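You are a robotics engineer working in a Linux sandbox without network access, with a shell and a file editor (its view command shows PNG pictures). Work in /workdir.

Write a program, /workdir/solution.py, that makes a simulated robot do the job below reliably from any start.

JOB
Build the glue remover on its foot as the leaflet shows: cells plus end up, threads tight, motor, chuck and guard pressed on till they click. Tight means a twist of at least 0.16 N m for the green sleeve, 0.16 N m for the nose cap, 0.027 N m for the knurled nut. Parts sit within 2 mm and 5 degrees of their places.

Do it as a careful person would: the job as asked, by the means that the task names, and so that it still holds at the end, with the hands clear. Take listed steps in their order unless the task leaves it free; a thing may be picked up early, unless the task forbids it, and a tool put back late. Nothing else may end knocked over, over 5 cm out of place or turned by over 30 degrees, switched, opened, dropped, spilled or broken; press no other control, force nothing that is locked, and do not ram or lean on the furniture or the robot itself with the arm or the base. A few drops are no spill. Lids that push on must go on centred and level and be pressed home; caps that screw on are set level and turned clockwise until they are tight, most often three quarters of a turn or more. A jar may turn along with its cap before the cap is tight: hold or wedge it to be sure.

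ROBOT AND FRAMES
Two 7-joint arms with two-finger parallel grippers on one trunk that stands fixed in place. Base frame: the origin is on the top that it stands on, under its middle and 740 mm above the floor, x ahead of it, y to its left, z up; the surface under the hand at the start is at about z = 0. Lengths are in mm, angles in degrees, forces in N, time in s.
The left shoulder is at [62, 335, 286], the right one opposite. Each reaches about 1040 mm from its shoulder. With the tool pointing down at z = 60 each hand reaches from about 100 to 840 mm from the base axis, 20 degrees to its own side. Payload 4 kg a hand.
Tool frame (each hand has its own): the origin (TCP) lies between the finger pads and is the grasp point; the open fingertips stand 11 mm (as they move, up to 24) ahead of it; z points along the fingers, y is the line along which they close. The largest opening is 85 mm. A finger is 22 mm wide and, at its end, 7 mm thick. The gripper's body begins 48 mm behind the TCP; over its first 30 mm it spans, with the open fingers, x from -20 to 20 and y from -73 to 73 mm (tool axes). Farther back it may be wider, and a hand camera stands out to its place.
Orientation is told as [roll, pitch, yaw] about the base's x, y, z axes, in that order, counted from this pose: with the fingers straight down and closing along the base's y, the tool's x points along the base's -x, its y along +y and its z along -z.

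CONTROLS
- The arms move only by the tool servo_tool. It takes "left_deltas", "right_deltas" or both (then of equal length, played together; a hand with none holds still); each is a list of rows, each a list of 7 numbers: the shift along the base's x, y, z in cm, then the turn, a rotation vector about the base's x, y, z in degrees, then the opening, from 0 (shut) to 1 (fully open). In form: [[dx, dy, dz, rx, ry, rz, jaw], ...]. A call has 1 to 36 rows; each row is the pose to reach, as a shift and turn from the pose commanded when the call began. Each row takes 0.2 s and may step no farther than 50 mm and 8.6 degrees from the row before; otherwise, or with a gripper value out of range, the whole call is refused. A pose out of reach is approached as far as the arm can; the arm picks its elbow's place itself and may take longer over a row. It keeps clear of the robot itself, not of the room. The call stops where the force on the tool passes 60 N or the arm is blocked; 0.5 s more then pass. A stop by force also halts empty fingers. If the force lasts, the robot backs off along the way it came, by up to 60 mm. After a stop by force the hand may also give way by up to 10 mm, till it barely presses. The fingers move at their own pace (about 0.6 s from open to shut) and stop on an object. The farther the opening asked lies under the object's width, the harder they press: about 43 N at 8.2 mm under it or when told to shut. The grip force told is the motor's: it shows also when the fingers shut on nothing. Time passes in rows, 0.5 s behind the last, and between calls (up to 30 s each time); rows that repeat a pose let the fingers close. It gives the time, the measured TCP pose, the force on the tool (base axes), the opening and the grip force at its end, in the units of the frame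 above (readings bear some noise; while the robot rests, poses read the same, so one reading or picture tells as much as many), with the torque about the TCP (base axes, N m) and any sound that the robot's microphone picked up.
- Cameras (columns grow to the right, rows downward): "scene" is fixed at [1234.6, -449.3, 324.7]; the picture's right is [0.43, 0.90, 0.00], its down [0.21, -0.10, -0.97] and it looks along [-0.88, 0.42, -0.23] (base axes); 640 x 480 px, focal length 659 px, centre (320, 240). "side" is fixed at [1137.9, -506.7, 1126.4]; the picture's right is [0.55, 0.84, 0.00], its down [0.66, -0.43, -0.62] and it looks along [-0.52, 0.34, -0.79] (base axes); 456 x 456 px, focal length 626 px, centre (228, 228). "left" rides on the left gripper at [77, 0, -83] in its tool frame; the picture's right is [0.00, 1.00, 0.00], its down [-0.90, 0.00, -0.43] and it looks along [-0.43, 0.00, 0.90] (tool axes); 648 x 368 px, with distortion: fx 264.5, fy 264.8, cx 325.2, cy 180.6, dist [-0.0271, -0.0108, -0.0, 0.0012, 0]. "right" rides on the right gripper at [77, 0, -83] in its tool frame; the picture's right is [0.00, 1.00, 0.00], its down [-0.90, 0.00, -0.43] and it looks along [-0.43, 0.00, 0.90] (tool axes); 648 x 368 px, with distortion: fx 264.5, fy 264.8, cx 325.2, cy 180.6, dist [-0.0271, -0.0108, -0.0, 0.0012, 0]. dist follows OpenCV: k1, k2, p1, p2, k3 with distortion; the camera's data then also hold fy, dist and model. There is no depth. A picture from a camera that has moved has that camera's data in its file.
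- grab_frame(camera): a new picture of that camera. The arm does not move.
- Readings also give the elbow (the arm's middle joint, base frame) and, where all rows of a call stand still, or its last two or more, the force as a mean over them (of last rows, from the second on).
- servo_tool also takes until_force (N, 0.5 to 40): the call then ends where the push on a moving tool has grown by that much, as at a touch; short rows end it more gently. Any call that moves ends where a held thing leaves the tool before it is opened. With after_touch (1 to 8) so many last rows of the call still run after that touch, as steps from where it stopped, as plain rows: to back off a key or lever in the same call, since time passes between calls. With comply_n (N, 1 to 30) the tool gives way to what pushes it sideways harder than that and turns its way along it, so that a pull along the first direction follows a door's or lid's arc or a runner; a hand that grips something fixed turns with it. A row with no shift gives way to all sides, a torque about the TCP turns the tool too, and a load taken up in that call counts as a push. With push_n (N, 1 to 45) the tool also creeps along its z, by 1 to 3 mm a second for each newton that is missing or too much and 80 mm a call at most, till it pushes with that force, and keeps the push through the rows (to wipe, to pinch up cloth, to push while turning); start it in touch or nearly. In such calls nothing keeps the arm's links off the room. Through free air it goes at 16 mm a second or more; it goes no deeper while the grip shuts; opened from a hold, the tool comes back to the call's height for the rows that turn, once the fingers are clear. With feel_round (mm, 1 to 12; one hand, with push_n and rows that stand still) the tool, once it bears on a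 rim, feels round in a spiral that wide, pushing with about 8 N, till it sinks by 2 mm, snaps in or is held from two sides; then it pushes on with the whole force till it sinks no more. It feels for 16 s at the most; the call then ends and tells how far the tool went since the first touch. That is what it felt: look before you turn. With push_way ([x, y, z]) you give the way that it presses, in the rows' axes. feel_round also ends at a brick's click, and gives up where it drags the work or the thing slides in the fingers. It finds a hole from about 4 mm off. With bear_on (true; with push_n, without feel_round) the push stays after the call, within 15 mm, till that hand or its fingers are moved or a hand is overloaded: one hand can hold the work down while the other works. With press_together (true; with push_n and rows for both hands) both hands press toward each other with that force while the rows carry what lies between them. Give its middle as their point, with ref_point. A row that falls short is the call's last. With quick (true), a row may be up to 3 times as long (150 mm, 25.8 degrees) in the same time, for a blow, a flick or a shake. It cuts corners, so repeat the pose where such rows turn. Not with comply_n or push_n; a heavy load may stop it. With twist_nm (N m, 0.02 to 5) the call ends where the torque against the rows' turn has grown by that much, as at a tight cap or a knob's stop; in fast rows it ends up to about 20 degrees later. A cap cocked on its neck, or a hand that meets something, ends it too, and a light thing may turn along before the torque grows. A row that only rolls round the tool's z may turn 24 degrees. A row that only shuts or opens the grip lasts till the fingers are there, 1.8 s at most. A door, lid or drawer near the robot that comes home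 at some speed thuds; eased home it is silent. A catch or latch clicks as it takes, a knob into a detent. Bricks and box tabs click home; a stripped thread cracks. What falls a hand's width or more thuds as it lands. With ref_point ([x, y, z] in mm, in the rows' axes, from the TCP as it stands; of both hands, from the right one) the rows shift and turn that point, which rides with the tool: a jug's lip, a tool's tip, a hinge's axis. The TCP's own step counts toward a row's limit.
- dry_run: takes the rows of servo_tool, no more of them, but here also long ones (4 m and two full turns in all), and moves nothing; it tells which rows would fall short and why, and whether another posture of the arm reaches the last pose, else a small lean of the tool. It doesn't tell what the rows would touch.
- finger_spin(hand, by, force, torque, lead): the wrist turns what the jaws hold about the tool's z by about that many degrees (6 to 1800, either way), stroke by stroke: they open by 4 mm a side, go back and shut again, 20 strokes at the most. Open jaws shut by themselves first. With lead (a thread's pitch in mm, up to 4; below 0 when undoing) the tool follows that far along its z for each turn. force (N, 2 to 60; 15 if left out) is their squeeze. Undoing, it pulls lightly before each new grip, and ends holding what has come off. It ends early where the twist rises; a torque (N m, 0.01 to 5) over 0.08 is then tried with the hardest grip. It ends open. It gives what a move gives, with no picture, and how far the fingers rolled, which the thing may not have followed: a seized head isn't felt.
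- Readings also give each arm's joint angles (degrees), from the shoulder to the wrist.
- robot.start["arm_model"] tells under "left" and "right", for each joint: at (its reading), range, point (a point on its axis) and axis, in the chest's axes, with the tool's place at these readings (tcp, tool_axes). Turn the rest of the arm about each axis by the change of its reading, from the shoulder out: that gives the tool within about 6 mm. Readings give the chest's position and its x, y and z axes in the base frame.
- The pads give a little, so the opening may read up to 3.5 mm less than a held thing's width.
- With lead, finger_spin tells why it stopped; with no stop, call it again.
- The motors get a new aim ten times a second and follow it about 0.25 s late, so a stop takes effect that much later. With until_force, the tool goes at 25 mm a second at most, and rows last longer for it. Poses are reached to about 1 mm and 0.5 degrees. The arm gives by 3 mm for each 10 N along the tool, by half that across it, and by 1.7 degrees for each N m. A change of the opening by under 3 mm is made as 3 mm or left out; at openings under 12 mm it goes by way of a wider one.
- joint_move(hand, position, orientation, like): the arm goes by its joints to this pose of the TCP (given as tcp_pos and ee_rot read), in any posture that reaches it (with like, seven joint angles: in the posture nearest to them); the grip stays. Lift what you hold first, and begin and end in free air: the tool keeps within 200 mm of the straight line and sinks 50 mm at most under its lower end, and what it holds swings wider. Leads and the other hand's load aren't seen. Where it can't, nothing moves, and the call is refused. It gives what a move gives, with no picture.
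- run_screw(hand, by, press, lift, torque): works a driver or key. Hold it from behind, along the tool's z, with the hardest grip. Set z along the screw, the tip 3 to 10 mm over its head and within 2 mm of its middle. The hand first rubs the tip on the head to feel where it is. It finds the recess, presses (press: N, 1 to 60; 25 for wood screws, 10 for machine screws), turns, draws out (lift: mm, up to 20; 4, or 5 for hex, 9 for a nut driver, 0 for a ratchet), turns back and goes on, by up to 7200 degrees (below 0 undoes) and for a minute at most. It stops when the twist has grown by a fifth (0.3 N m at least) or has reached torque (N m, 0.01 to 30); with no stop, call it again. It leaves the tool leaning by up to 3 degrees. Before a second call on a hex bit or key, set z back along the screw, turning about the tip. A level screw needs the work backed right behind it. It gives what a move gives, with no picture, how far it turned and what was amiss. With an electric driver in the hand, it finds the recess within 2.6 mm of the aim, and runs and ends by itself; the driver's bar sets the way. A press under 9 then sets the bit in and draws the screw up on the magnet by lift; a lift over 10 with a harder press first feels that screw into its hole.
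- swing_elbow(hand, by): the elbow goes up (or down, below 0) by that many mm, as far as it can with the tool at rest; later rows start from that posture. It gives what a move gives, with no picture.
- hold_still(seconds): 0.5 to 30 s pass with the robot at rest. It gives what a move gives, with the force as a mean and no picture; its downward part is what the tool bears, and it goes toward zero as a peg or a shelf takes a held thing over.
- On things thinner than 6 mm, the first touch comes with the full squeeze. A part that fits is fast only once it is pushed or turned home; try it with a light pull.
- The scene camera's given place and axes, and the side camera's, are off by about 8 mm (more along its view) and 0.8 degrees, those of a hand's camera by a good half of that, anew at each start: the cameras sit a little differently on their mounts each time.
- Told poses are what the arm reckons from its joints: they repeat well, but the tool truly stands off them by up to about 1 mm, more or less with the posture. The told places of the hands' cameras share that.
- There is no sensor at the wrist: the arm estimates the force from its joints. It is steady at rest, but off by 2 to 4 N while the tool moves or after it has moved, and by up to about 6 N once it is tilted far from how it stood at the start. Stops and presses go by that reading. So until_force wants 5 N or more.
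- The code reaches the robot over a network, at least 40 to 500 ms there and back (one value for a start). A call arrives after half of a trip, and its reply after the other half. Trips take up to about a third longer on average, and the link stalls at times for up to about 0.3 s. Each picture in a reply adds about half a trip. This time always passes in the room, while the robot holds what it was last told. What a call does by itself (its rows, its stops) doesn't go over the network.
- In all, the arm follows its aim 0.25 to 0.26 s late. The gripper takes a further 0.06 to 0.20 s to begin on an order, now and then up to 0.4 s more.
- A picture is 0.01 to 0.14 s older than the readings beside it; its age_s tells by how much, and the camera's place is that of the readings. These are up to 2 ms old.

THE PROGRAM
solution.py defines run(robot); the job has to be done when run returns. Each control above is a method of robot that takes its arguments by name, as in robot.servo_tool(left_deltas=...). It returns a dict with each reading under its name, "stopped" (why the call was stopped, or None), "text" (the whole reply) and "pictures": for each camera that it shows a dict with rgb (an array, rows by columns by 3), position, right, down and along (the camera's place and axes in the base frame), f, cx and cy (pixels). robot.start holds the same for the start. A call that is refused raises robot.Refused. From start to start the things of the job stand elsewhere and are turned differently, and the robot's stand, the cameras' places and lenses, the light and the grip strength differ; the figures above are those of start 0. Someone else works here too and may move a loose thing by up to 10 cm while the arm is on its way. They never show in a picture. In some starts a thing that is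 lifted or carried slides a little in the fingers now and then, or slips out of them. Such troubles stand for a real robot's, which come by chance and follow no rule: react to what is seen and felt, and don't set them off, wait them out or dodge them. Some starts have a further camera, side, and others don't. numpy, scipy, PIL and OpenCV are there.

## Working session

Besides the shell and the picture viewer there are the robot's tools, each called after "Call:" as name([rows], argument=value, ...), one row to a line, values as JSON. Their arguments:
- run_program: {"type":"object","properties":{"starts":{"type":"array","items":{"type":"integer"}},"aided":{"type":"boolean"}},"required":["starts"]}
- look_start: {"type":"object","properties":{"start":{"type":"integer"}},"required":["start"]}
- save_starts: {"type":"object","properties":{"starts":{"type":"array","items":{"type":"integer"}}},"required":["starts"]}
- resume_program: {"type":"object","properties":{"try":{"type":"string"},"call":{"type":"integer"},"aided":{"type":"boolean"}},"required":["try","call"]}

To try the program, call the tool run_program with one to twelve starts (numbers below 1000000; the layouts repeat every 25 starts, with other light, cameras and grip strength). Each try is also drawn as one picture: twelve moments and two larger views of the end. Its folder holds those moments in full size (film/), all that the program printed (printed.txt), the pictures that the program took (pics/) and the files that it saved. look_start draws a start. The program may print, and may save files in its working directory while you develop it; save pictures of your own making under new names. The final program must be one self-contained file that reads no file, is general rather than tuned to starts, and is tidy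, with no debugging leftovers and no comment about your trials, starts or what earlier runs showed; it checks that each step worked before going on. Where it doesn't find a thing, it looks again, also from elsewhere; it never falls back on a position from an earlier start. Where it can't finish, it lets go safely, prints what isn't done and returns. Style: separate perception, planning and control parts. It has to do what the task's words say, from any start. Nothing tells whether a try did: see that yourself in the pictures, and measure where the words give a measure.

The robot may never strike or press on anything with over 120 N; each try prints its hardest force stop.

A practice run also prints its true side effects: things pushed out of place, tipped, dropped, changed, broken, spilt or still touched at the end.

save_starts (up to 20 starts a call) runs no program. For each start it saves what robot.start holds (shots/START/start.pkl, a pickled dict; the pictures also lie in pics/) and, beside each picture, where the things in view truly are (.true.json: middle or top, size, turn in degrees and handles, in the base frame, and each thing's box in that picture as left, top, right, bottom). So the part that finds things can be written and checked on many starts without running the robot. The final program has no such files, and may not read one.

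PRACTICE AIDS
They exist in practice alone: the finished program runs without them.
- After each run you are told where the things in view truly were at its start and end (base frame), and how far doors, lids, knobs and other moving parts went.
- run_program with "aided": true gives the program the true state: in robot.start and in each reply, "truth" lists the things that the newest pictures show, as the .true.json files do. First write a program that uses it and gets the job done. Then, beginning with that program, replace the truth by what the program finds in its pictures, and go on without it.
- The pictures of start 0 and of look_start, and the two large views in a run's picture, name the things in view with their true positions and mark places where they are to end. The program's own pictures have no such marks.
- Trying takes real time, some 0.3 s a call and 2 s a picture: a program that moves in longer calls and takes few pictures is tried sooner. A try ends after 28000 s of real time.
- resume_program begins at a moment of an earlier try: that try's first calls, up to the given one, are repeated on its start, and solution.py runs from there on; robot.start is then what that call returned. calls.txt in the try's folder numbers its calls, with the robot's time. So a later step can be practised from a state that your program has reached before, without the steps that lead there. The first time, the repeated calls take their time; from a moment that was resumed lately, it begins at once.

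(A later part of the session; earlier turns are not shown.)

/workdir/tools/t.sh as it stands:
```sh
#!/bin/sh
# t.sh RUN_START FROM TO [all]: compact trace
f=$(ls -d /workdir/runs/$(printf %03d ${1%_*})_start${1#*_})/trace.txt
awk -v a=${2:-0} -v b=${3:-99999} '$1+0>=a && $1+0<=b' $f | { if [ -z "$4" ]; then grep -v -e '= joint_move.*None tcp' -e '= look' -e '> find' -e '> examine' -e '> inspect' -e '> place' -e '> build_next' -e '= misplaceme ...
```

Call:
run_program(starts=[160,161,162,163,164,165,166,167,168,169,170,171])

```text
start 160: the program ran to its end; ended at 1529 s after 619 calls; force stops 0; side effects: none; picture: runs/064_start160/film.png
truly, at the start (base frame, mm): purple cell middle [338.0, -199.0, 18.0], turned -133.0 degrees; purple cell middle [270.0, 14.0, 18.0], turned -51.0 degrees; contact bridge middle [181.0, -6.0, 8.0], turned 38.0 degrees; round board middle [610.0, -75.0, 27.0], turned 0.0 degrees; motor cup middle [361.0, 16.0, 8.0], turned -105.0 degrees; steel rod middle [770.0, -74.0, 28.0], turned 0.0 degrees; silver motor middle [589.0, 50.0, 14.0], turned 106.0 degrees; green sleeve middle [424.0, 103.0, 23.0], turned -67.0 degrees; nose cap middle [668.0, 42.0, 10.0], turned 88.0 degrees; brass chuck middle [773.0, -12.0, 6.0], turned -83.0 degrees; knurled nut middle [500.0, -148.0, 6.0], turned -47.0 degrees; rod guard middle [614.0, -208.0, 10.0], turned -151.0 degrees; leaflet middle [547.0, 292.0, 133.0], turned 0.0 degrees; parts block middle [685.0, -75.0, 13.0], turned 0.0 degrees
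truly, at the end (base frame, mm): purple cell middle [490.0, -35.0, 36.0], turned -133.0 degrees; purple cell middle [509.0, -35.0, 36.0], turned -52.0 degrees; contact bridge middle [500.0, -35.0, 57.0], turned 0.0 degrees; round board middle [500.0, -35.0, 59.0], turned 1.0 degrees; motor cup middle [500.0, -34.0, 66.0], turned 179.0 degrees; silver motor middle [500.0, -34.0, 95.0], turned -66.0 degrees; green sleeve middle [500.0, -35.0, 61.0], turned 75.0 degrees; nose cap middle [500.0, -35.0, 104.0], turned 87.0 degrees; brass chuck middle [500.0, -34.0, 126.0], turned 162.0 degrees; knurled nut middle [500.0, -34.0, 136.0], turned -53.0 degrees; rod guard middle [500.0, -35.0, 145.0], turned -150.0 degrees
[67] Setback: the second cell is no longer where it was
[619] The glue remover is built.
clock 1529 calls 619 cpu 173

start 161: the program ran to its end; ended at 2252 s after 845 calls; force stops 0; side effects: none; picture: runs/064_start161/film.png
truly, at the start (base frame, mm): purple cell middle [320.0, -50.0, 18.0], turned -79.0 degrees; purple cell middle [219.0, -190.0, 18.0], turned -114.0 degrees; contact bridge middle [454.0, -132.0, 8.0], turned 110.0 degrees; round board middle [506.0, -47.0, 27.0], turned 1.0 degrees; motor cup middle [228.0, -2.0, 8.0], turned -6.0 degrees; steel rod middle [666.0, -42.0, 28.0], turned 1.0 degrees; silver motor middle [359.0, -92.0, 14.0], turned 1.0 degrees; green sleeve middle [314.0, -209.0, 23.0], turned -4.0 degrees; nose cap middle [507.0, -242.0, 10.0], turned 21.0 degrees; brass chuck middle [751.0, -34.0, 6.0], turned -48.0 degrees; knurled nut middle [360.0, 35.0, 6.0], turned 11.0 degrees; rod guard middle [742.0, -101.0, 10.0], turned -176.0 degrees; leaflet middle [415.0, 225.0, 133.0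], turned 19.0 degrees; parts block middle [581.0, -45.0, 13.0], turned 1.0 degrees
truly, at the end (base frame, mm): purple cell middle [409.0, -35.0, 36.0], turned -72.0 degrees; purple cell middle [390.0, -35.0, 36.0], turned -170.0 degrees; contact bridge middle [400.0, -35.0, 57.0], turned -179.0 degrees; round board middle [400.0, -35.0, 59.0], turned -178.0 degrees; motor cup middle [400.0, -35.0, 66.0], turned 1.0 degrees; steel rod middle [400.0, 43.0, 1.0], turned -16.0 degrees; silver motor middle [400.0, -35.0, 95.0], turned -46.0 degrees; green sleeve middle [400.0, -35.0, 61.0], turned -61.0 degrees; nose cap middle [400.0, -35.0, 104.0], turned 15.0 degrees; brass chuck middle [411.0, 104.0, 7.0], turned 152.0 degrees; knurled nut middle [408.0, 94.0, 7.0], turned 160.0 degrees; rod guard middle [400.0, -35.0, 145.0], turned 113.0 degrees
[365] Setback: the motor doesn't sit right
[609] Setback: the steel rod slipped out of the fingers
[729] Setback: the right arm was stopped on its way: stopped (right hand): the held thing left the tool; the commanded pose is now the measured one
[730] While putting a part away: the rod guard slipped out of the fingers
[749] Setback: the rod guard slipped out of the fingers
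[845] The glue remover is built.
clock 2252 calls 845 cpu 243

start 162: the program ran to its end; ended at 1542 s after 596 calls; force stops 0; side effects: none; picture: runs/064_start162/film.png
truly, at the start (base frame, mm): purple cell middle [274.0, 46.0, 18.0], turned -103.0 degrees; purple cell middle [282.0, 121.0, 18.0], turned 146.0 degrees; contact bridge middle [390.0, 125.0, 8.0], turned -29.0 degrees; round board middle [591.0, -203.0, 27.0], turned 30.0 degrees; motor cup middle [375.0, -74.0, 8.0], turned -138.0 degrees; steel rod middle [730.0, -123.0, 28.0], turned 30.0 degrees; silver motor middle [425.0, 15.0, 14.0], turned -93.0 degrees; green sleeve middle [282.0, -134.0, 23.0], turned -36.0 degrees; nose cap middle [416.0, -170.0, 10.0], turned 116.0 degrees; brass chuck middle [605.0, -247.0, 6.0], turned -141.0 degrees; knurled nut middle [739.0, 81.0, 6.0], turned 129.0 degrees; rod guard middle [600.0, -4.0, 10.0], turned -164.0 degrees; leaflet middle [455.0, 317.0, 133.0], turned 3.0 degrees; parts block middle [656.0, -165.0, 13.0], turned 30.0 degrees
truly, at the end (base frame, mm): purple cell middle [510.0, -35.0, 36.0], turned -148.0 degrees; purple cell middle [490.0, -35.0, 36.0], turned 122.0 degrees; contact bridge middle [500.0, -35.0, 57.0], turned 0.0 degrees; round board middle [500.0, -35.0, 59.0], turned 1.0 degrees; motor cup middle [500.0, -35.0, 66.0], turned -179.0 degrees; silver motor middle [500.0, -35.0, 95.0], turned -85.0 degrees; green sleeve middle [500.0, -35.0, 61.0], turned -120.0 degrees; nose cap middle [500.0, -35.0, 104.0], turned 129.0 degrees; brass chuck middle [500.0, -35.0, 126.0], turned 118.0 degrees; knurled nut middle [500.0, -35.0, 136.0], turned 65.0 degrees; rod guard middle [500.0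, -35.0, 145.0], turned -140.0 degrees
[596] The glue remover is built.
clock 1542 calls 596 cpu 178

start 163: the program ran to its end; ended at 1868 s after 717 calls; force stops 0; side effects: none; picture: runs/064_start163/film.png
truly, at the start (base frame, mm): purple cell middle [477.0, 24.0, 18.0], turned -143.0 degrees; purple cell middle [341.0, -25.0, 18.0], turned -139.0 degrees; contact bridge middle [332.0, -203.0, 8.0], turned -151.0 degrees; round board middle [644.0, -70.0, 27.0], turned 5.0 degrees; motor cup middle [106.0, 4.0, 8.0], turned 46.0 degrees; steel rod middle [803.0, -56.0, 28.0], turned 5.0 degrees; silver motor middle [619.0, 55.0, 14.0], turned -151.0 degrees; green sleeve middle [374.0, 63.0, 23.0], turned 151.0 degrees; nose cap middle [682.0, -206.0, 10.0], turned 87.0 degrees; brass chuck middle [462.0, -115.0, 6.0], turned 57.0 degrees; knurled nut middle [543.0, -53.0, 20.0], turned 92.0 degrees; rod guard middle [706.0, 35.0, 10.0], turned 39.0 degrees; leaflet middle [459.0, 281.0, 133.0], turned -6.0 degrees
truly, at the end (base frame, mm): purple cell middle [490.0, -35.0, 36.0], turned -138.0 degrees; purple cell middle [509.0, -35.0, 36.0], turned -118.0 degrees; contact bridge middle [500.0, -35.0, 57.0], turned 180.0 degrees; round board middle [500.0, -35.0, 59.0], turned 0.0 degrees; motor cup middle [500.0, -35.0, 66.0], turned -1.0 degrees; silver motor middle [500.0, -35.0, 95.0], turned -65.0 degrees; green sleeve middle [500.0, -35.0, 61.0], turned -60.0 degrees; nose cap middle [500.0, -35.0, 104.0], turned 79.0 degrees; brass chuck middle [500.0, -35.0, 126.0], turned -62.0 degrees; knurled nut middle [500.0, -35.0, 136.0], turned 64.0 degrees; rod guard middle [500.0, -35.0, 145.0], turned 65.0 degrees
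[717] The glue remover is built.
clock 1868 calls 717 cpu 232

start 164: the program ran to its end; ended at 1762 s after 665 calls; force stops 0; side effects: none; picture: runs/064_start164/film.png
truly, at the start (base frame, mm): purple cell middle [410.0, -31.0, 18.0], turned -153.0 degrees; purple cell middle [143.0, -78.0, 18.0], turned -68.0 degrees; contact bridge middle [222.0, 2.0, 8.0], turned -49.0 degrees; round board middle [621.0, -92.0, 27.0], turned -10.0 degrees; motor cup middle [443.0, 116.0, 8.0], turned -101.0 degrees; steel rod middle [779.0, -118.0, 28.0], turned -10.0 degrees; silver motor middle [536.0, -223.0, 14.0], turned -75.0 degrees; green sleeve middle [535.0, 52.0, 23.0], turned -80.0 degrees; nose cap middle [530.0, -129.0, 10.0], turned 79.0 degrees; brass chuck middle [426.0, 40.0, 6.0], turned -35.0 degrees; knurled nut middle [432.0, -88.0, 6.0], turned 79.0 degrees; rod guard middle [642.0, 36.0, 10.0], turned -90.0 degrees; leaflet middle [492.0, 296.0, 133.0], turned 1.0 degrees; parts block middle [695.0, -104.0, 13.0], turned -10.0 degrees
truly, at the end (base frame, mm): purple cell middle [509.0, -35.0, 36.0], turned -150.0 degrees; contact bridge middle [500.0, -35.0, 57.0], turned 0.0 degrees; round board middle [500.0, -34.0, 59.0], turned -179.0 degrees; motor cup middle [500.0, -34.0, 66.0], turned -178.0 degrees; silver motor middle [500.0, -34.0, 95.0], turned 150.0 degrees; green sleeve middle [500.0, -35.0, 61.0], turned -179.0 degrees; nose cap middle [500.0, -35.0, 104.0], turned 121.0 degrees; brass chuck middle [500.0, -34.0, 126.0], turned 131.0 degrees; knurled nut middle [500.0, -34.0, 136.0], turned 18.0 degrees; rod guard middle [500.0, -35.0, 145.0], turned -153.0 degrees
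[665] The glue remover is built.
clock 1762 calls 665 cpu 180

start 165: the program ran to its end; ended at 1989 s after 766 calls; force stops 0; side effects: none; picture: runs/064_start165/film.png
truly, at the start (base frame, mm): purple cell middle [559.0, -28.0, 18.0], turned -101.0 degrees; purple cell middle [837.0, -28.0, 18.0], turned -89.0 degrees; contact bridge middle [788.0, -7.0, 8.0], turned 176.0 degrees; round board middle [490.0, 75.0, 27.0], turned 180.0 degrees; motor cup middle [573.0, 155.0, 8.0], turned 23.0 degrees; steel rod middle [330.0, 74.0, 28.0], turned 180.0 degrees; silver motor middle [621.0, -34.0, 14.0], turned -38.0 degrees; green sleeve middle [942.0, 144.0, 23.0], turned 164.0 degrees; nose cap middle [398.0, -12.0, 10.0], turned -35.0 degrees; brass chuck middle [459.0, -50.0, 6.0], turned -4.0 degrees; knurled nut middle [573.0, 81.0, 7.0], turned -1.0 degrees; rod guard middle [555.0, 258.0, 10.0], turned -68.0 degrees; leaflet middle [580.0, -211.0, 133.0], turned 180.0 degrees; parts block middle [415.0, 75.0, 13.0], turned 180.0 degrees
truly, at the end (base frame, mm): purple cell middle [610.0, 35.0, 36.0], turned -73.0 degrees; purple cell middle [590.0, 35.0, 36.0], turned -84.0 degrees; contact bridge middle [600.0, 35.0, 57.0], turned -180.0 degrees; round board middle [600.0, 35.0, 59.0], turned 1.0 degrees; motor cup middle [600.0, 35.0, 66.0], turned 0.0 degrees; silver motor middle [600.0, 35.0, 95.0], turned 135.0 degrees; green sleeve middle [600.0, 35.0, 61.0], turned -149.0 degrees; nose cap middle [600.0, 35.0, 104.0], turned 23.0 degrees; brass chuck middle [600.0, 35.0, 126.0], turned 133.0 degrees; knurled nut middle [600.0, 35.0, 136.0], turned 159.0 degrees; rod guard middle [600.0, 35.0, 145.0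], turned 73.0 degrees
[70] Setback: the fingers shut to 0.0 mm on the knurled nut
[94] Setback: the left arm was stopped on its way: stopped (left hand): the held thing left the tool; the commanded pose is now the measured one
[95] While putting a part away: the knurled nut slipped out of the fingers
[766] The glue remover is built.
clock 1989 calls 766 cpu 240

start 166: the program ran to its end; ended at 2023 s after 744 calls; force stops 0; side effects: none; picture: runs/064_start166/film.png
truly, at the start (base frame, mm): purple cell middle [495.0, -125.0, 18.0], turned -62.0 degrees; purple cell middle [394.0, 130.0, 18.0], turned 180.0 degrees; contact bridge middle [185.0, -167.0, 8.0], turned 98.0 degrees; round board middle [606.0, -152.0, 27.0], turned 20.0 degrees; motor cup middle [291.0, -136.0, 8.0], turned 169.0 degrees; steel rod middle [756.0, -98.0, 28.0], turned 20.0 degrees; silver motor middle [361.0, -75.0, 14.0], turned 22.0 degrees; green sleeve middle [330.0, 28.0, 23.0], turned -167.0 degrees; nose cap middle [724.0, 69.0, 10.0], turned 30.0 degrees; brass chuck middle [817.0, -12.0, 6.0], turned -94.0 degrees; knurled nut middle [590.0, 80.0, 6.0], turned 166.0 degrees; rod guard middle [600.0, -5.0, 10.0], turned -23.0 degrees; leaflet middle [503.0, 295.0, 133.0], turned -4.0 degrees; parts block middle [676.0, -127.0, 13.0], turned 20.0 degrees
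truly, at the end (base frame, mm): purple cell middle [510.0, -35.0, 36.0], turned -72.0 degrees; purple cell middle [490.0, -35.0, 36.0], turned 159.0 degrees; contact bridge middle [500.0, -35.0, 57.0], turned -1.0 degrees; round board middle [500.0, -34.0, 59.0], turned 1.0 degrees; motor cup middle [500.0, -35.0, 66.0], turned 180.0 degrees; silver motor middle [500.0, -35.0, 95.0], turned 109.0 degrees; green sleeve middle [500.0, -35.0, 61.0], turned -119.0 degrees; nose cap middle [500.0, -35.0, 104.0], turned 28.0 degrees; brass chuck middle [500.0, -35.0, 126.0], turned -78.0 degrees; knurled nut middle [500.0, -35.0, 136.0], turned 117.0 degrees; rod guard middle [500.0, -35.0, 145.0], turned 59.0 degrees
[283] Setback: the right arm was stopped on its way: stopped (right hand): the held thing left the tool; the commanded pose is now the measured one
[284] While putting a part away: the motor slipped out of the fingers
[313] Setback: the motor has slid in the fingers and has to be taken anew
[744] The glue remover is built.
clock 2022 calls 744 cpu 243

start 167: the program ran to its end; ended at 1920 s after 713 calls; force stops 0; side effects: none; picture: runs/064_start167/film.png
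truly, at the start (base frame, mm): purple cell middle [208.0, 100.0, 18.0], turned -40.0 degrees; purple cell middle [457.0, 114.0, 18.0], turned -133.0 degrees; contact bridge middle [413.0, -9.0, 8.0], turned -137.0 degrees; round board middle [205.0, -120.0, 27.0], turned -84.0 degrees; motor cup middle [36.0, 175.0, 8.0], turned -90.0 degrees; steel rod middle [223.0, -279.0, 28.0], turned -84.0 degrees; silver motor middle [119.0, 85.0, 14.0], turned 72.0 degrees; green sleeve middle [214.0, 212.0, 23.0], turned -173.0 degrees; nose cap middle [349.0, 232.0, 10.0], turned 83.0 degrees; brass chuck middle [299.0, 129.0, 6.0], turned 138.0 degrees; knurled nut middle [312.0, 33.0, 6.0], turned 158.0 degrees; rod guard middle [371.0, -362.0, 10.0], turned 121.0 degrees; leaflet middle [611.0, 81.0, 133.0], turned -92.0 degrees; parts block middle [213.0, -195.0, 13.0], turned -84.0 degrees
truly, at the end (base frame, mm): purple cell middle [265.0, 10.0, 36.0], turned -34.0 degrees; purple cell middle [265.0, -9.0, 36.0], turned -140.0 degrees; contact bridge middle [265.0, 0.0, 57.0], turned -89.0 degrees; round board middle [266.0, 0.0, 59.0], turned 92.0 degrees; motor cup middle [265.0, 0.0, 66.0], turned -91.0 degrees; silver motor middle [265.0, 0.0, 95.0], turned -38.0 degrees; green sleeve middle [265.0, 0.0, 61.0], turned 39.0 degrees; nose cap middle [265.0, 0.0, 104.0], turned 55.0 degrees; brass chuck middle [265.0, 0.0, 126.0], turned -1.0 degrees; knurled nut middle [265.0, 0.0, 136.0], turned 105.0 degrees; rod guard middle [265.0, 0.0, 145.0], turned -112.0 degrees
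[163] Setback: the left arm was stopped on its way: stopped (left hand): the held thing left the tool; the commanded pose is now the measured one
[164] While putting a part away: the round board slipped out of the fingers
[272] Setback: the motor cup slipped out of the fingers
[713] The glue remover is built.
clock 1920 calls 713 cpu 224

start 168: the program ran to its end; ended at 1291 s after 535 calls; force stops 0; side effects: none; picture: runs/064_start168/film.png
truly, at the start (base frame, mm): purple cell middle [404.0, 207.0, 18.0], turned 30.0 degrees; purple cell middle [191.0, 342.0, 18.0], turned -94.0 degrees; contact bridge middle [457.0, 340.0, 8.0], turned -178.0 degrees; round board middle [262.0, 38.0, 27.0], turned -92.0 degrees; motor cup middle [284.0, 530.0, 8.0], turned -43.0 degrees; steel rod middle [259.0, -122.0, 28.0], turned -92.0 degrees; silver motor middle [427.0, -27.0, 14.0], turned 85.0 degrees; green sleeve middle [438.0, 103.0, 23.0], turned -114.0 degrees; nose cap middle [183.0, 168.0, 10.0], turned 142.0 degrees; brass chuck middle [215.0, -184.0, 6.0], turned -70.0 degrees; knurled nut middle [201.0, 50.0, 6.0], turned 140.0 degrees; rod guard middle [434.0, -110.0, 10.0], turned 142.0 degrees; leaflet middle [619.0, 252.0, 133.0], turned -92.0 degrees; parts block middle [260.0, -37.0, 13.0], turned -92.0 degrees
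truly, at the end (base frame, mm): purple cell middle [315.0, 140.0, 36.0], turned 7.0 degrees; purple cell middle [315.0, 160.0, 36.0], turned -104.0 degrees; contact bridge middle [315.0, 150.0, 57.0], turned 91.0 degrees; round board middle [290.0, 232.0, 2.0], turned -103.0 degrees; motor cup middle [284.0, 530.0, 8.0], turned -43.0 degrees; steel rod middle [258.0, -122.0, 28.0], turned -92.0 degrees; silver motor middle [427.0, -27.0, 14.0], turned 85.0 degrees; green sleeve middle [469.0, 160.0, 23.0], turned 154.0 degrees; nose cap middle [183.0, 168.0, 10.0], turned 142.0 degrees; brass chuck middle [215.0, -184.0, 6.0], turned -70.0 degrees; knurled nut middle [201.0, 50.0, 6.0], turned 140.0 degrees; rod guard middle [434.0, -110.0, 10.0], turned 142.0 degrees
[204] Setback: the right arm was stopped on its way: stopped (right hand): the held thing left the tool; the commanded pose is now the measured one
[205] While putting a part away: the round board slipped out of the fingers
[233] Setback: there is no way to take hold of the round board
[245] Setback: there is no way to take hold of the round board
[257] Setback: there is no way to take hold of the round board
[269] Setback: there is no way to take hold of the round board
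[365] Setback: the round board is nowhere to be seen
[394] Setback: there is no way to take hold of the round board
[407] Setback: there is no way to take hold of the round board
[421] Setback: there is no way to take hold of the round board
[435] Setback: there is no way to take hold of the round board
[532] Setback: the round board is nowhere to be seen
[532] Giving up: too many setbacks
[535] Not built: round board, motor cup, motor, green sleeve, nose cap, brass chuck, steel rod, knurled nut, rod guard
clock 1291 calls 535 cpu 231

start 169: the program ran to its end; ended at 1599 s after 646 calls; force stops 0; side effects: none; picture: runs/064_start169/film.png
truly, at the start (base frame, mm): purple cell middle [436.0, -122.0, 18.0], turned -60.0 degrees; purple cell middle [278.0, -17.0, 18.0], turned -2.0 degrees; contact bridge middle [287.0, 205.0, 8.0], turned -151.0 degrees; round board middle [511.0, -235.0, 27.0], turned 31.0 degrees; motor cup middle [363.0, -134.0, 8.0], turned 30.0 degrees; steel rod middle [647.0, -151.0, 28.0], turned 31.0 degrees; silver motor middle [459.0, 34.0, 14.0], turned 78.0 degrees; green sleeve middle [146.0, -54.0, 23.0], turned 54.0 degrees; nose cap middle [414.0, -43.0, 10.0], turned 71.0 degrees; brass chuck middle [473.0, -100.0, 6.0], turned -42.0 degrees; knurled nut middle [711.0, -164.0, 6.0], turned 19.0 degrees; rod guard middle [547.0, 56.0, 10.0], turned -38.0 degrees; leaflet middle [599.0, 283.0, 133.0], turned 10.0 degrees; parts block middle [575.0, -196.0, 13.0], turned 31.0 degrees
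truly, at the end (base frame, mm): purple cell middle [509.0, -35.0, 36.0], turned -29.0 degrees; purple cell middle [490.0, -35.0, 36.0], turned -14.0 degrees; contact bridge middle [500.0, -35.0, 57.0], turned -180.0 degrees; round board middle [500.0, -35.0, 59.0], turned 0.0 degrees; motor cup middle [500.0, -35.0, 66.0], turned 1.0 degrees; silver motor middle [500.0, -35.0, 95.0], turned 13.0 degrees; green sleeve middle [500.0, -35.0, 61.0], turned 151.0 degrees; nose cap middle [500.0, -35.0, 104.0], turned 42.0 degrees; brass chuck middle [500.0, -35.0, 126.0], turned 55.0 degrees; knurled nut middle [500.0, -35.0, 136.0], turned 26.0 degrees; rod guard middle [500.0, -35.0, 145.0], turned 60.0 degrees
[646] The glue remover is built.
clock 1599 calls 646 cpu 176

start 170: the program ran to its end; ended at 2509 s after 904 calls; force stops 0; side effects: none; picture: runs/064_start170/film.png
truly, at the start (base frame, mm): purple cell middle [625.0, -233.0, 18.0], turned -119.0 degrees; purple cell middle [497.0, 75.0, 18.0], turned 35.0 degrees; contact bridge middle [446.0, -137.0, 8.0], turned -67.0 degrees; round board middle [590.0, -67.0, 27.0], turned -1.0 degrees; motor cup middle [291.0, -7.0, 8.0], turned 15.0 degrees; steel rod middle [750.0, -69.0, 28.0], turned -1.0 degrees; silver motor middle [550.0, -186.0, 14.0], turned -110.0 degrees; green sleeve middle [236.0, 110.0, 23.0], turned 71.0 degrees; nose cap middle [331.0, 61.0, 10.0], turned -86.0 degrees; brass chuck middle [809.0, 80.0, 6.0], turned -5.0 degrees; knurled nut middle [537.0, 50.0, 6.0], turned -90.0 degrees; rod guard middle [846.0, 88.0, 10.0], turned -35.0 degrees; leaflet middle [440.0, 306.0, 133.0], turned 5.0 degrees; parts block middle [665.0, -68.0, 13.0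], turned -1.0 degrees
truly, at the end (base frame, mm): purple cell middle [509.0, -35.0, 36.0], turned -76.0 degrees; purple cell middle [490.0, -35.0, 36.0], turned 36.0 degrees; contact bridge middle [555.0, 19.0, 13.0], turned -4.0 degrees; round board middle [553.0, 16.0, 8.0], turned 0.0 degrees; motor cup middle [524.0, 23.0, 19.0], turned 69.0 degrees; steel rod middle [750.0, -69.0, 28.0], turned -1.0 degrees; silver motor middle [494.0, 50.0, 14.0], turned 177.0 degrees; green sleeve middle [236.0, 110.0, 23.0], turned 71.0 degrees; nose cap middle [331.0, 61.0, 10.0], turned -86.0 degrees; brass chuck middle [809.0, 80.0, 6.0], turned -5.0 degrees; knurled nut middle [537.0, 50.0, 6.0], turned -90.0 degrees; rod guard middle [846.0, 88.0, 10.0], turned -35.0 degrees
[222] Setback: the motor doesn't sit right
[460] Setback: the round board is nowhere to be seen
[568] Setback: the round board is nowhere to be seen
[676] Setback: the round board is nowhere to be seen
[784] Setback: the round board is nowhere to be seen
[901] Setback: the round board is nowhere to be seen
[901] Giving up: too many setbacks
[904] Not built: round board, motor cup, motor, green sleeve, nose cap, brass chuck, steel rod, knurled nut, rod guard
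clock 2509 calls 904 cpu 619

start 171: the program ran to its end; ended at 1999 s after 697 calls; force stops 0; side effects: none; picture: runs/064_start171/film.png
truly, at the start (base frame, mm): purple cell middle [267.0, -34.0, 18.0], turned -112.0 degrees; purple cell middle [97.0, 103.0, 18.0], turned 122.0 degrees; contact bridge middle [369.0, -187.0, 8.0], turned -147.0 degrees; round board middle [501.0, -110.0, 27.0], turned 5.0 degrees; motor cup middle [197.0, -151.0, 8.0], turned 177.0 degrees; steel rod middle [660.0, -96.0, 28.0], turned 5.0 degrees; silver motor middle [324.0, 0.0, 14.0], turned 92.0 degrees; green sleeve middle [235.0, 102.0, 23.0], turned 43.0 degrees; nose cap middle [597.0, -16.0, 10.0], turned -5.0 degrees; brass chuck middle [665.0, -3.0, 6.0], turned -26.0 degrees; knurled nut middle [477.0, 30.0, 6.0], turned -12.0 degrees; rod guard middle [708.0, -202.0, 10.0], turned -139.0 degrees; leaflet middle [418.0, 321.0, 133.0], turned -2.0 degrees; parts block middle [576.0, -104.0, 13.0], turned 5.0 degrees
truly, at the end (base frame, mm): purple cell middle [390.0, -35.0, 36.0], turned -112.0 degrees; purple cell middle [409.0, -35.0, 36.0], turned 62.0 degrees; contact bridge middle [400.0, -35.0, 57.0], turned -179.0 degrees; round board middle [400.0, -34.0, 59.0], turned 2.0 degrees; motor cup middle [400.0, -35.0, 66.0], turned -178.0 degrees; silver motor middle [400.0, -35.0, 95.0], turned 66.0 degrees; green sleeve middle [400.0, -35.0, 61.0], turned 121.0 degrees; nose cap middle [400.0, -35.0, 104.0], turned 37.0 degrees; brass chuck middle [400.0, -35.0, 126.0], turned -90.0 degrees; knurled nut middle [400.0, -35.0, 136.0], turned -38.0 degrees; rod guard middle [400.0, -35.0, 145.0], turned -150.0 degrees
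[233] Setback: the motor has slid in the fingers and has to be taken anew
[494] Setback: the right arm was stopped on its way: stopped (right hand): the held thing left the tool; the commanded pose is now the measured one
[495] While putting a part away: the steel rod slipped out of the fingers
[515] Setback: the fingers shut to 0.0 mm on the steel rod
[697] The glue remover is built.
clock 1998 calls 697 cpu 188
```

```bash
cd /workdir && W=210 tools/t.sh 64_161 690 850 | cut -c1-210 | head -150
```

```text
 691 1741 = play([3],26.10) tcp(397.9,-35.0,229.3) F[-1.5,-0.9,1.7] w26.4 
 693 1745 = play([14],uf=9) tcp(397.5,-34.4,162.5) F[-0.1,-0.6,2.2] w26.4 
 694 1747 = play([2]) tcp(397.6,-34.4,162.7) F[-0.1,-0.6,2.2] w26.4 
 695 1748 = play([2]) tcp(398.8,-34.1,162.5) F[0.1,-0.8,2.0] w26.4 
 696 1749 = play([2]) tcp(397.7,-34.4,162.6) F[0.2,-1.8,2.1] w26.4 
 696 1749 < _stand_over -> (397.9,-34.4,157.8)/ax[0.0,0.0,-1.0]/y60.0 
 697 1750 = play([3],uf=8) tcp(397.8,-34.2,157.8) F[0.5,-0.5,1.7] w26.4 
 698 1786 = spin(540,[5]) -> (540.00,False) tcp(397.4,-35.0,157.7) F[-0.5,-1.2,0.4] w21.6 
 699 1829 = spin(540,[5]) -> (540.00,False) tcp(398.4,-36.3,157.5) F[-0.7,-1.2,1.5] w22.0 
 700 1844 = spin(540,[5]) -> (38.00,True) tcp(398.6,-35.8,157.7) F[-0.7,-0.8,2.2] w21.6 
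 701 1855 = spin(540,[5]) -> (3.00,True) tcp(398.8,-35.6,157.8) F[0.2,-1.7,0.6] w21.6 
 702 1857 = play([3],12.60) tcp(398.8,-35.6,157.7) F[0.2,-1.6,0.6] w13.6 
 703 1860 = play([13]) tcp(398.6,-35.6,157.6) F[-0.2,-0.8,1.7] w13.6 
 704 1862 = play([3],22.10) tcp(398.6,-35.6,157.6) F[-0.2,-0.8,1.6] w22.4 
 705 1864 = play([5]) tcp(398.7,-35.2,188.4) F[0.6,0.4,1.2] w22.4 
 705 1864 < screw -> True 
 705 1864 > sits(knurled nut,130,2.60)
 706 1865 = play([3]) tcp(399.0,-35.8,223.2) F[0.2,-1.3,0.4] w22.4 
 707 1867 = play([3],85.00) tcp(399.0,-35.5,223.2) F[0.4,-1.3,0.5] w85.2 
 713 1878 = measure(knurled nut,[2],[130.0,132.5,135.0]) -> (0.48,(398.7,-34.8,131.0)/ax[-0.016,-0.005,1.0]/y-0.7) 
 713 1878 < inspect -> True (0.3,0.6,130.7)/ax[-0.016,-0.005,1.0]/y-0.0 [1.7s]
 713 1878 < sits -> True [1.7s]
 713 1878 ===== rod guard
 719 1900 = search(rod guard,[2],(736.1,-68.9,11.0)/ax[0.059,-0.998,0.0]/y-89.1,0.33) -> 0.58 (741.0,-138.5,11.0)/ax[-0.057,0.998,-0.0]/y-88.6 
 719 1900 = identify(rod guard,[2],(741.0,-138.5,11.0)/ax[-0.057,0.998,-0.0]/y-88.6) -> (0.58,(741.0,-138.5,11.0)/ax[-0.057,0.998,-0.0]/y-86.9,0.06) 
 719 1900 < examine -> True (741.0,-138.5,11.0)/ax[-0.057,0.998,-0.0]/y-86.9 [1.8s]
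 719 1900 = plan_toward_seat(rod guard,[2],0.60,True) True [2.9s]
 719 1900 > take(rod guard,Carry(3.77 right w21.4 open[35.4,35.4] grasp(-20.4,0.0,42.0)/ax[1.0,-0.0,-0.0]/y-0.0 goal(398.5,-34.8,111.3)/up/y119.3 above[19,73,0,18,0,89,74] over[-24,67,-43,94,-42,77,136]))
 721 1908 = play([3],35.40) tcp(737.9,-96.4,91.1) F[-1.2,-1.2,1.0] w35.6 
 722 1910 = play([8],uf=9) tcp(738.1,-96.5,53.0) F[-0.5,-0.9,2.0] w35.6 
 724 1913 = play([8],uf=7) tcp(739.0,-92.7,31.1) F[0.0,-2.3,1.1] w35.6 
 725 1915 = play([3],0) tcp(739.1,-92.8,31.5) F[-0.8,-0.9,1.8] w19.6 
 726 1915 = fit_gripped(rod guard,(742.1,-135.3,10.8)/ax[-0.059,0.998,-0.0]/y-86.8,[0]) -> (-43.0,0.1,20.5)/ax[1.0,0.003,0.004]/y167.1 
 727 1918 = play([4]) tcp(739.3,-93.2,40.2) F[-0.7,-1.3,-0.1] w19.6 
 728 1920 = play([5]) tcp(739.4,-93.2,91.9) F[-0.1,-1.1,0.8] w19.6 
 728 1920 < take held (-43.0,0.1,20.5)/ax[1.0,0.003,0.004]/y167.1 planned (-42.0,0.0,20.4)/ax[1.0,0.0,-0.0]/y-90.0 
 728 1920 > insert()
 729 1921 PRINT Setback: the right arm was stopped on its way: stopped (right hand): the held thing left the tool; the commanded pose is now the measured one
 729 1921 > recover()
 730 1922 = play([3],0) tcp(739.5,-93.2,92.3) F[-0.9,-1.1,1.3] w0.0 
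 730 1922 PRINT While putting a part away: the rod guard slipped out of the fingers
 730 1922 ===== rod guard
 730 1922 > review()
 730 1922 < examine -> False None 
 731 1924 = play([3],85.00) tcp(739.5,-93.3,92.3) F[-0.9,-1.0,1.4] w85.2 
 733 1929 = search(rod guard,[1]) -> 0.71 (712.9,-84.0,11.0)/ax[0.178,-0.984,0.0]/y-83.1 
 738 1947 = search(rod guard,[2],(712.9,-84.0,11.0)/ax[0.178,-0.984,0.0]/y-83.1,0.33) -> 0.59 (725.7,-155.4,11.0)/ax[-0.172,0.985,-0.0]/y-81.6 
 738 1947 = identify(rod guard,[2],(725.7,-155.4,11.0)/ax[-0.172,0.985,-0.0]/y-81.6) -> (0.59,(725.7,-155.4,11.0)/ax[-0.172,0.985,-0.0]/y-80.1,0.06) 
 738 1947 < examine -> True (725.7,-155.4,11.0)/ax[-0.172,0.985,-0.0]/y-80.1 [4.0s]
 738 1947 = plan_toward_seat(rod guard,[2],0.60,True) True [3.6s]
 738 1947 > take(rod guard,Carry(3.45 right w21.4 open[35.4,35.4] grasp(-19.7,-0.0,55.3)/ax[0.978,0.0,-0.208]/y0.0 goal(398.5,-34.8,111.3)/up/y119.3 above[24,70,0,26,12,87,75] over[-14,51,-25,96,-50,83,139]))
 741 1967 = play([3],35.40) tcp(716.4,-101.4,90.1) F[-2.1,-2.0,0.6] w36.0 
 742 1969 = play([8],uf=9) tcp(715.9,-101.1,52.4) F[-1.4,-2.4,0.9] w36.0 
 744 1972 = play([8],uf=7) tcp(716.3,-97.1,29.8) F[-0.1,-3.1,1.0] w36.0 
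 745 1974 = play([3],0) tcp(716.4,-97.1,30.1) F[0.1,-3.0,1.3] w20.4 
 746 1974 = fit_gripped(rod guard,(725.6,-151.5,10.7)/ax[-0.171,0.985,0.0]/y99.2,[0]) -> (-50.5,-0.0,30.6)/ax[0.978,0.004,-0.209]/y-0.5 
 747 1976 = play([4]) tcp(716.3,-97.1,38.3) F[-1.6,-2.5,-0.4] w20.4 
 748 1978 = play([5]) -> stopped in row 5 (right hand): the held thing left the tool; the commanded pose is now the measured one tcp(716.4,-96.9,85.8) F[-1.0,-2.2,-0.5] w0.0 
 749 1979 = play([3],0) tcp(716.4,-96.9,85.6) F[-0.8,-2.6,-0.6] w0.0 
 749 1979 PRINT Setback: the rod guard slipped out of the fingers
 749 1979 > recover()
 749 1979 ===== rod guard
 749 1979 > review()
 749 1979 < examine -> False None 
 750 1981 = play([3],85.00) tcp(716.4,-96.8,85.7) F[-0.8,-2.5,-0.7] w85.2 
 752 1985 = search(rod guard,[1]) -> 0.71 (712.4,-92.0,11.0)/ax[0.182,-0.983,0.0]/y-82.9 
 757 2002 = search(rod guard,[2],(712.4,-92.0,11.0)/ax[0.182,-0.983,0.0]/y-82.9,0.33) -> 0.60 (726.1,-163.1,11.0)/ax[-0.178,0.984,-0.0]/y-81.7 
 757 2002 = identify(rod guard,[2],(726.1,-163.1,11.0)/ax[-0.178,0.984,-0.0]/y-81.7) -> (0.60,(726.1,-163.1,11.0)/ax[-0.179,0.984,-0.0]/y-79.7,0.10) 
 757 2002 < examine -> True (726.1,-163.1,11.0)/ax[-0.179,0.984,-0.0]/y-79.7 [3.6s]
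 757 2002 = plan_toward_seat(rod guard,[2],0.60,True) True [3.5s]
 757 2002 > take(rod guard,Carry(3.35 right w21.4 open[35.4,35.4] grasp(-19.7,-0.0,55.3)/ax[0.978,0.0,-0.208]/y0.0 goal(398.5,-34.8,111.3)/up/y119.3 above[24,69,0,29,12,85,75] over[-14,51,-25,96,-50,83,139]))
 760 2022 = play([3],35.40) tcp(716.5,-109.3,90.6) F[-1.6,-2.4,1.4] w35.6 
 761 2024 = play([8],uf=9) tcp(716.2,-108.6,52.4) F[-0.7,-1.9,2.5] w35.6 
 763 2027 = play([8],uf=7) tcp(716.2,-104.1,30.2) F[-1.3,-2.8,1.8] w35.6 
 764 2029 = play([3],0) tcp(716.3,-104.1,30.6) F[-1.0,-2.7,2.0] w20.4 
 765 2029 = fit_gripped(rod guard,(725.8,-158.9,10.7)/ax[-0.176,0.984,-0.0]/y-79.5,[0]) -> (-50.7,0.0,30.9)/ax[0.978,0.003,-0.209]/y0.5 
 766 2031 = play([4]) tcp(716.0,-104.2,38.2) F[-0.7,-2.1,-0.4] w20.4 
 767 2033 = play([5]) tcp(715.8,-104.4,90.7) F[-1.9,-2.2,-0.5] w20.4 
 767 2033 < take held (-50.7,0.0,30.9)/ax[0.978,0.003,-0.209]/y0.5 planned (-50.0,0.0,30.7)/ax[0.978,0.0,-0.208]/y0.0 
 767 2033 > insert()
 772 2043 = play([2]) tcp(408.1,-52.7,252.4) F[2.7,5.5,0.1] w20.4 
 773 2043 = fit_held(rod guard,(-50.7,0.0,30.9)/ax[0.978,0.003,-0.209]/y0.5) -> (-50.7,0.0,30.9)/ax[0.978,0.003,-0.209]/y0.5 
 774 2046 = play([4],uf=9) tcp(408.1,-52.2,233.8) F[3.1,7.0,0.2] w20.4 
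 774 2046 > _feel_in((398.4,-34.8,111.3)/up/y119.3)
 775 2050 = play([36],uf=6) -> TOUCH21 tcp(408.0,-51.5,199.3) F[3.8,6.3,-0.2] w20.4 
 776 2053 = play([6],push_n=8.20) tcp(408.3,-52.3,180.6) F[3.7,5.5,-0.7] w20.4 
 777 2057 = play([18],uf=6) -> TOUCH16 tcp(408.4,-52.4,169.4) F[3.1,4.8,1.9] w20.4 
 778 2059 = play([6],push_n=8.20) tcp(408.5,-52.3,169.1) F[3.4,4.0,7.2] w20.4 
 779 2076 = play([6],push_n=9.20,feel_round=2.50) tcp(410.5,-52.2,168.7) F[-2.6,4.6,5.0] w20.4 
 779 2076 > _draw_out(69.35)
 780 2077 = play([5]) tcp(411.6,-50.7,172.0) F[1.4,4.2,-2.6] w20.4 
 781 2079 = play([2]) tcp(410.8,-50.8,173.5) F[2.7,7.1,-0.2] w20.4 
 782 2080 = play([2]) tcp(409.6,-51.6,173.1) F[1.9,6.8,-0.6] w20.4 
 783 2081 = play([2]) tcp(409.6,-51.6,173.1) F[1.7,6.8,-0.7] w20.4 
 784 2086 = play([21]) tcp(409.6,-51.9,236.1) F[2.6,3.8,-2.7] w20.4 pop 
 784 2086 < _feel_in -> False 
 785 2087 = play([3]) tcp(411.1,-52.7,249.5) F[3.2,6.2,-1.1] w20.4 thud,thud 
 786 2087 = fit_held(rod guard,(-50.7,0.0,30.9)/ax[0.978,0.003,-0.209]/y0.5) -> (-50.7,0.0,30.9)/ax[0.978,0.003,-0.209]/y0.5 
 787 2090 = play([4],uf=9) tcp(410.9,-52.5,231.0) F[3.3,6.0,0.1] w20.4 
 787 2090 > _feel_in((398.5,-34.8,111.3)/up/y119.3)
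 788 2092 = play([2]) tcp(408.2,-51.9,231.6) F[3.4,5.6,-0.7] w20.4 
 789 2093 = play([2]) tcp(407.1,-52.1,231.4) F[2.3,5.6,0.2] w20.4 
 790 2094 = play([2]) tcp(407.1,-51.1,231.4) F[3.0,5.8,0.4] w20.4 
 791 2101 = play([34],uf=6) -> TOUCH33 tcp(406.6,-51.6,171.6) F[3.2,4.3,1.7] w20.4 
 792 2104 = play([6],push_n=8.40) tcp(406.7,-51.7,171.4) F[3.4,3.4,8.2] w20.4 
 793 2120 = play([6],push_n=9.40,feel_round=2.50) tcp(408.6,-56.8,168.3) F[4.0,7.7,8.9] w20.0 
 794 2122 = play([6],uf=6) -> TOUCH5 tcp(408.7,-56.4,168.6) F[3.5,5.7,2.0] w20.0 
 795 2124 = play([6],push_n=8.40) tcp(408.7,-56.5,168.4) F[4.5,7.0,7.6] w20.0 
 796 2141 = play([6],push_n=9.40,feel_round=2.50) tcp(409.6,-55.6,168.3) F[0.3,7.6,7.0] w19.6 
 796 2141 > _draw_out(69.77)
 797 2143 = play([6]) tcp(411.7,-53.1,172.2) F[1.7,4.6,-1.1] w19.6 
 798 2144 = play([2]) tcp(409.4,-54.2,172.7) F[2.5,5.8,0.0] w19.6 
 799 2146 = play([2]) tcp(409.4,-55.3,172.5) F[1.8,6.4,0.0] w19.6 
 800 2147 = play([2]) tcp(409.0,-54.8,172.5) F[2.2,5.9,-0.7] w19.6 
 801 2152 = play([21]) tcp(408.3,-54.7,235.6) F[3.3,4.8,0.2] w19.6 
 801 2152 < _feel_in -> False 
 802 2153 = play([3]) tcp(409.3,-54.0,249.6) F[2.9,6.8,-1.4] w19.6 
 803 2153 = fit_held(rod guard,(-50.7,0.0,30.9)/ax[0.978,0.003,-0.209]/y0.5) -> (-52.0,0.1,32.0)/ax[0.988,0.005,-0.157]/y0.7 
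 804 2156 = play([4],uf=9) tcp(410.1,-55.4,231.4) F[0.4,4.9,0.7] w19.6 
 804 2156 > _feel_in((397.7,-33.6,111.3)/up/y119.3)
 805 2158 = play([2]) tcp(409.1,-54.6,231.7) F[0.8,5.1,1.2] w19.6 
 806 2159 = play([2]) tcp(408.8,-53.5,231.6) F[1.2,4.5,-0.3] w19.6 
 807 2160 = play([2]) tcp(408.9,-53.5,231.6) F[1.3,4.5,-0.3] w19.6 
 808 2168 = play([34],uf=6) -> TOUCH34 tcp(408.8,-53.7,169.5) F[3.0,5.7,2.1] w19.6 
 809 2170 = play([6],push_n=7.70) tcp(408.9,-53.9,169.4) F[3.0,4.7,7.9] w19.6 
 810 2186 = play([6],push_n=8.70,feel_round=2.50) tcp(411.3,-58.3,166.8) F[4.0,9.2,7.3] w19.6 
 810 2186 < _feel_in -> True 
 811 2189 = play([3],35.40) tcp(411.2,-58.2,166.9) F[3.2,5.8,-1.2] w35.6 
 812 2190 = play([5]) tcp(411.4,-59.7,193.7) F[3.3,4.8,-0.1] w35.6 
 812 2190 > sits(rod guard,111,2.00)
 813 2192 = play([3]) tcp(411.1,-59.9,228.2) F[2.7,5.2,-1.1] w35.6 
 814 2194 = play([3],85.00) tcp(411.2,-59.8,227.9) F[2.9,5.2,-1.2] w84.8 
 820 2208 = measure(rod guard,[2],[110.0,112.5,115.0]) -> (0.75,(398.7,-35.0,111.3)/ax[0.005,-0.0,1.0]/y-0.7) 
 820 2208 < inspect -> True (0.3,0.4,111.1)/ax[0.005,-0.0,1.0]/y0.0 [1.7s]
 820 2208 < sits -> True [1.7s]
 820 2208 > click(rod guard)
 820 2208 > _stand_over(rod guard,70.10,0.00,0.00,40)
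 820 2208 = plan_stand([12],30.67,[2],40) -> (8,[40.88,22.69,0.05,91.4,-0.02,65.91,19.15]) 
 823 2215 = play([3],0.00) tcp(399.0,-35.3,235.8) F[-1.8,-0.2,1.3] w0.0 
 825 2218 = play([6],uf=9) tcp(399.2,-35.1,209.8) F[-1.8,-0.9,0.2] w0.0 
 826 2219 = play([2]) tcp(399.2,-35.0,210.1) F[-1.7,-0.7,0.3] w0.0 
 827 2220 = play([2]) tcp(398.2,-35.3,210.0) F[-0.8,-1.3,0.8] w0.0 
 828 2221 = play([2]) tcp(399.2,-35.1,210.0) F[-0.9,-1.5,-0.5] w0.0 
 828 2221 < _stand_over -> (398.8,-35.1,205.2)/ax[0.0,0.0,-1.0]/y60.0 
 829 2224 = play([12],uf=5) -> TOUCH9 tcp(399.3,-35.1,204.1) F[-1.8,-1.0,1.6] w0.0 
 830 2225 = play([3]) tcp(399.0,-34.9,204.0) F[-0.4,-1.0,4.4] w0.0 
 831 2227 = play([3]) tcp(399.4,-34.6,203.5) F[-1.1,-1.7,7.5] w0.0 
 832 2228 = play([3]) tcp(399.5,-34.9,203.4) F[-0.9,-1.6,11.0] w0.0 
 833 2229 = play([3]) tcp(398.9,-34.7,203.3) F[-0.7,-1.2,15.7] w0.0 
 834 2231 = play([3]) tcp(398.8,-34.5,203.3) F[-0.7,-1.5,17.3] w0.0 
```

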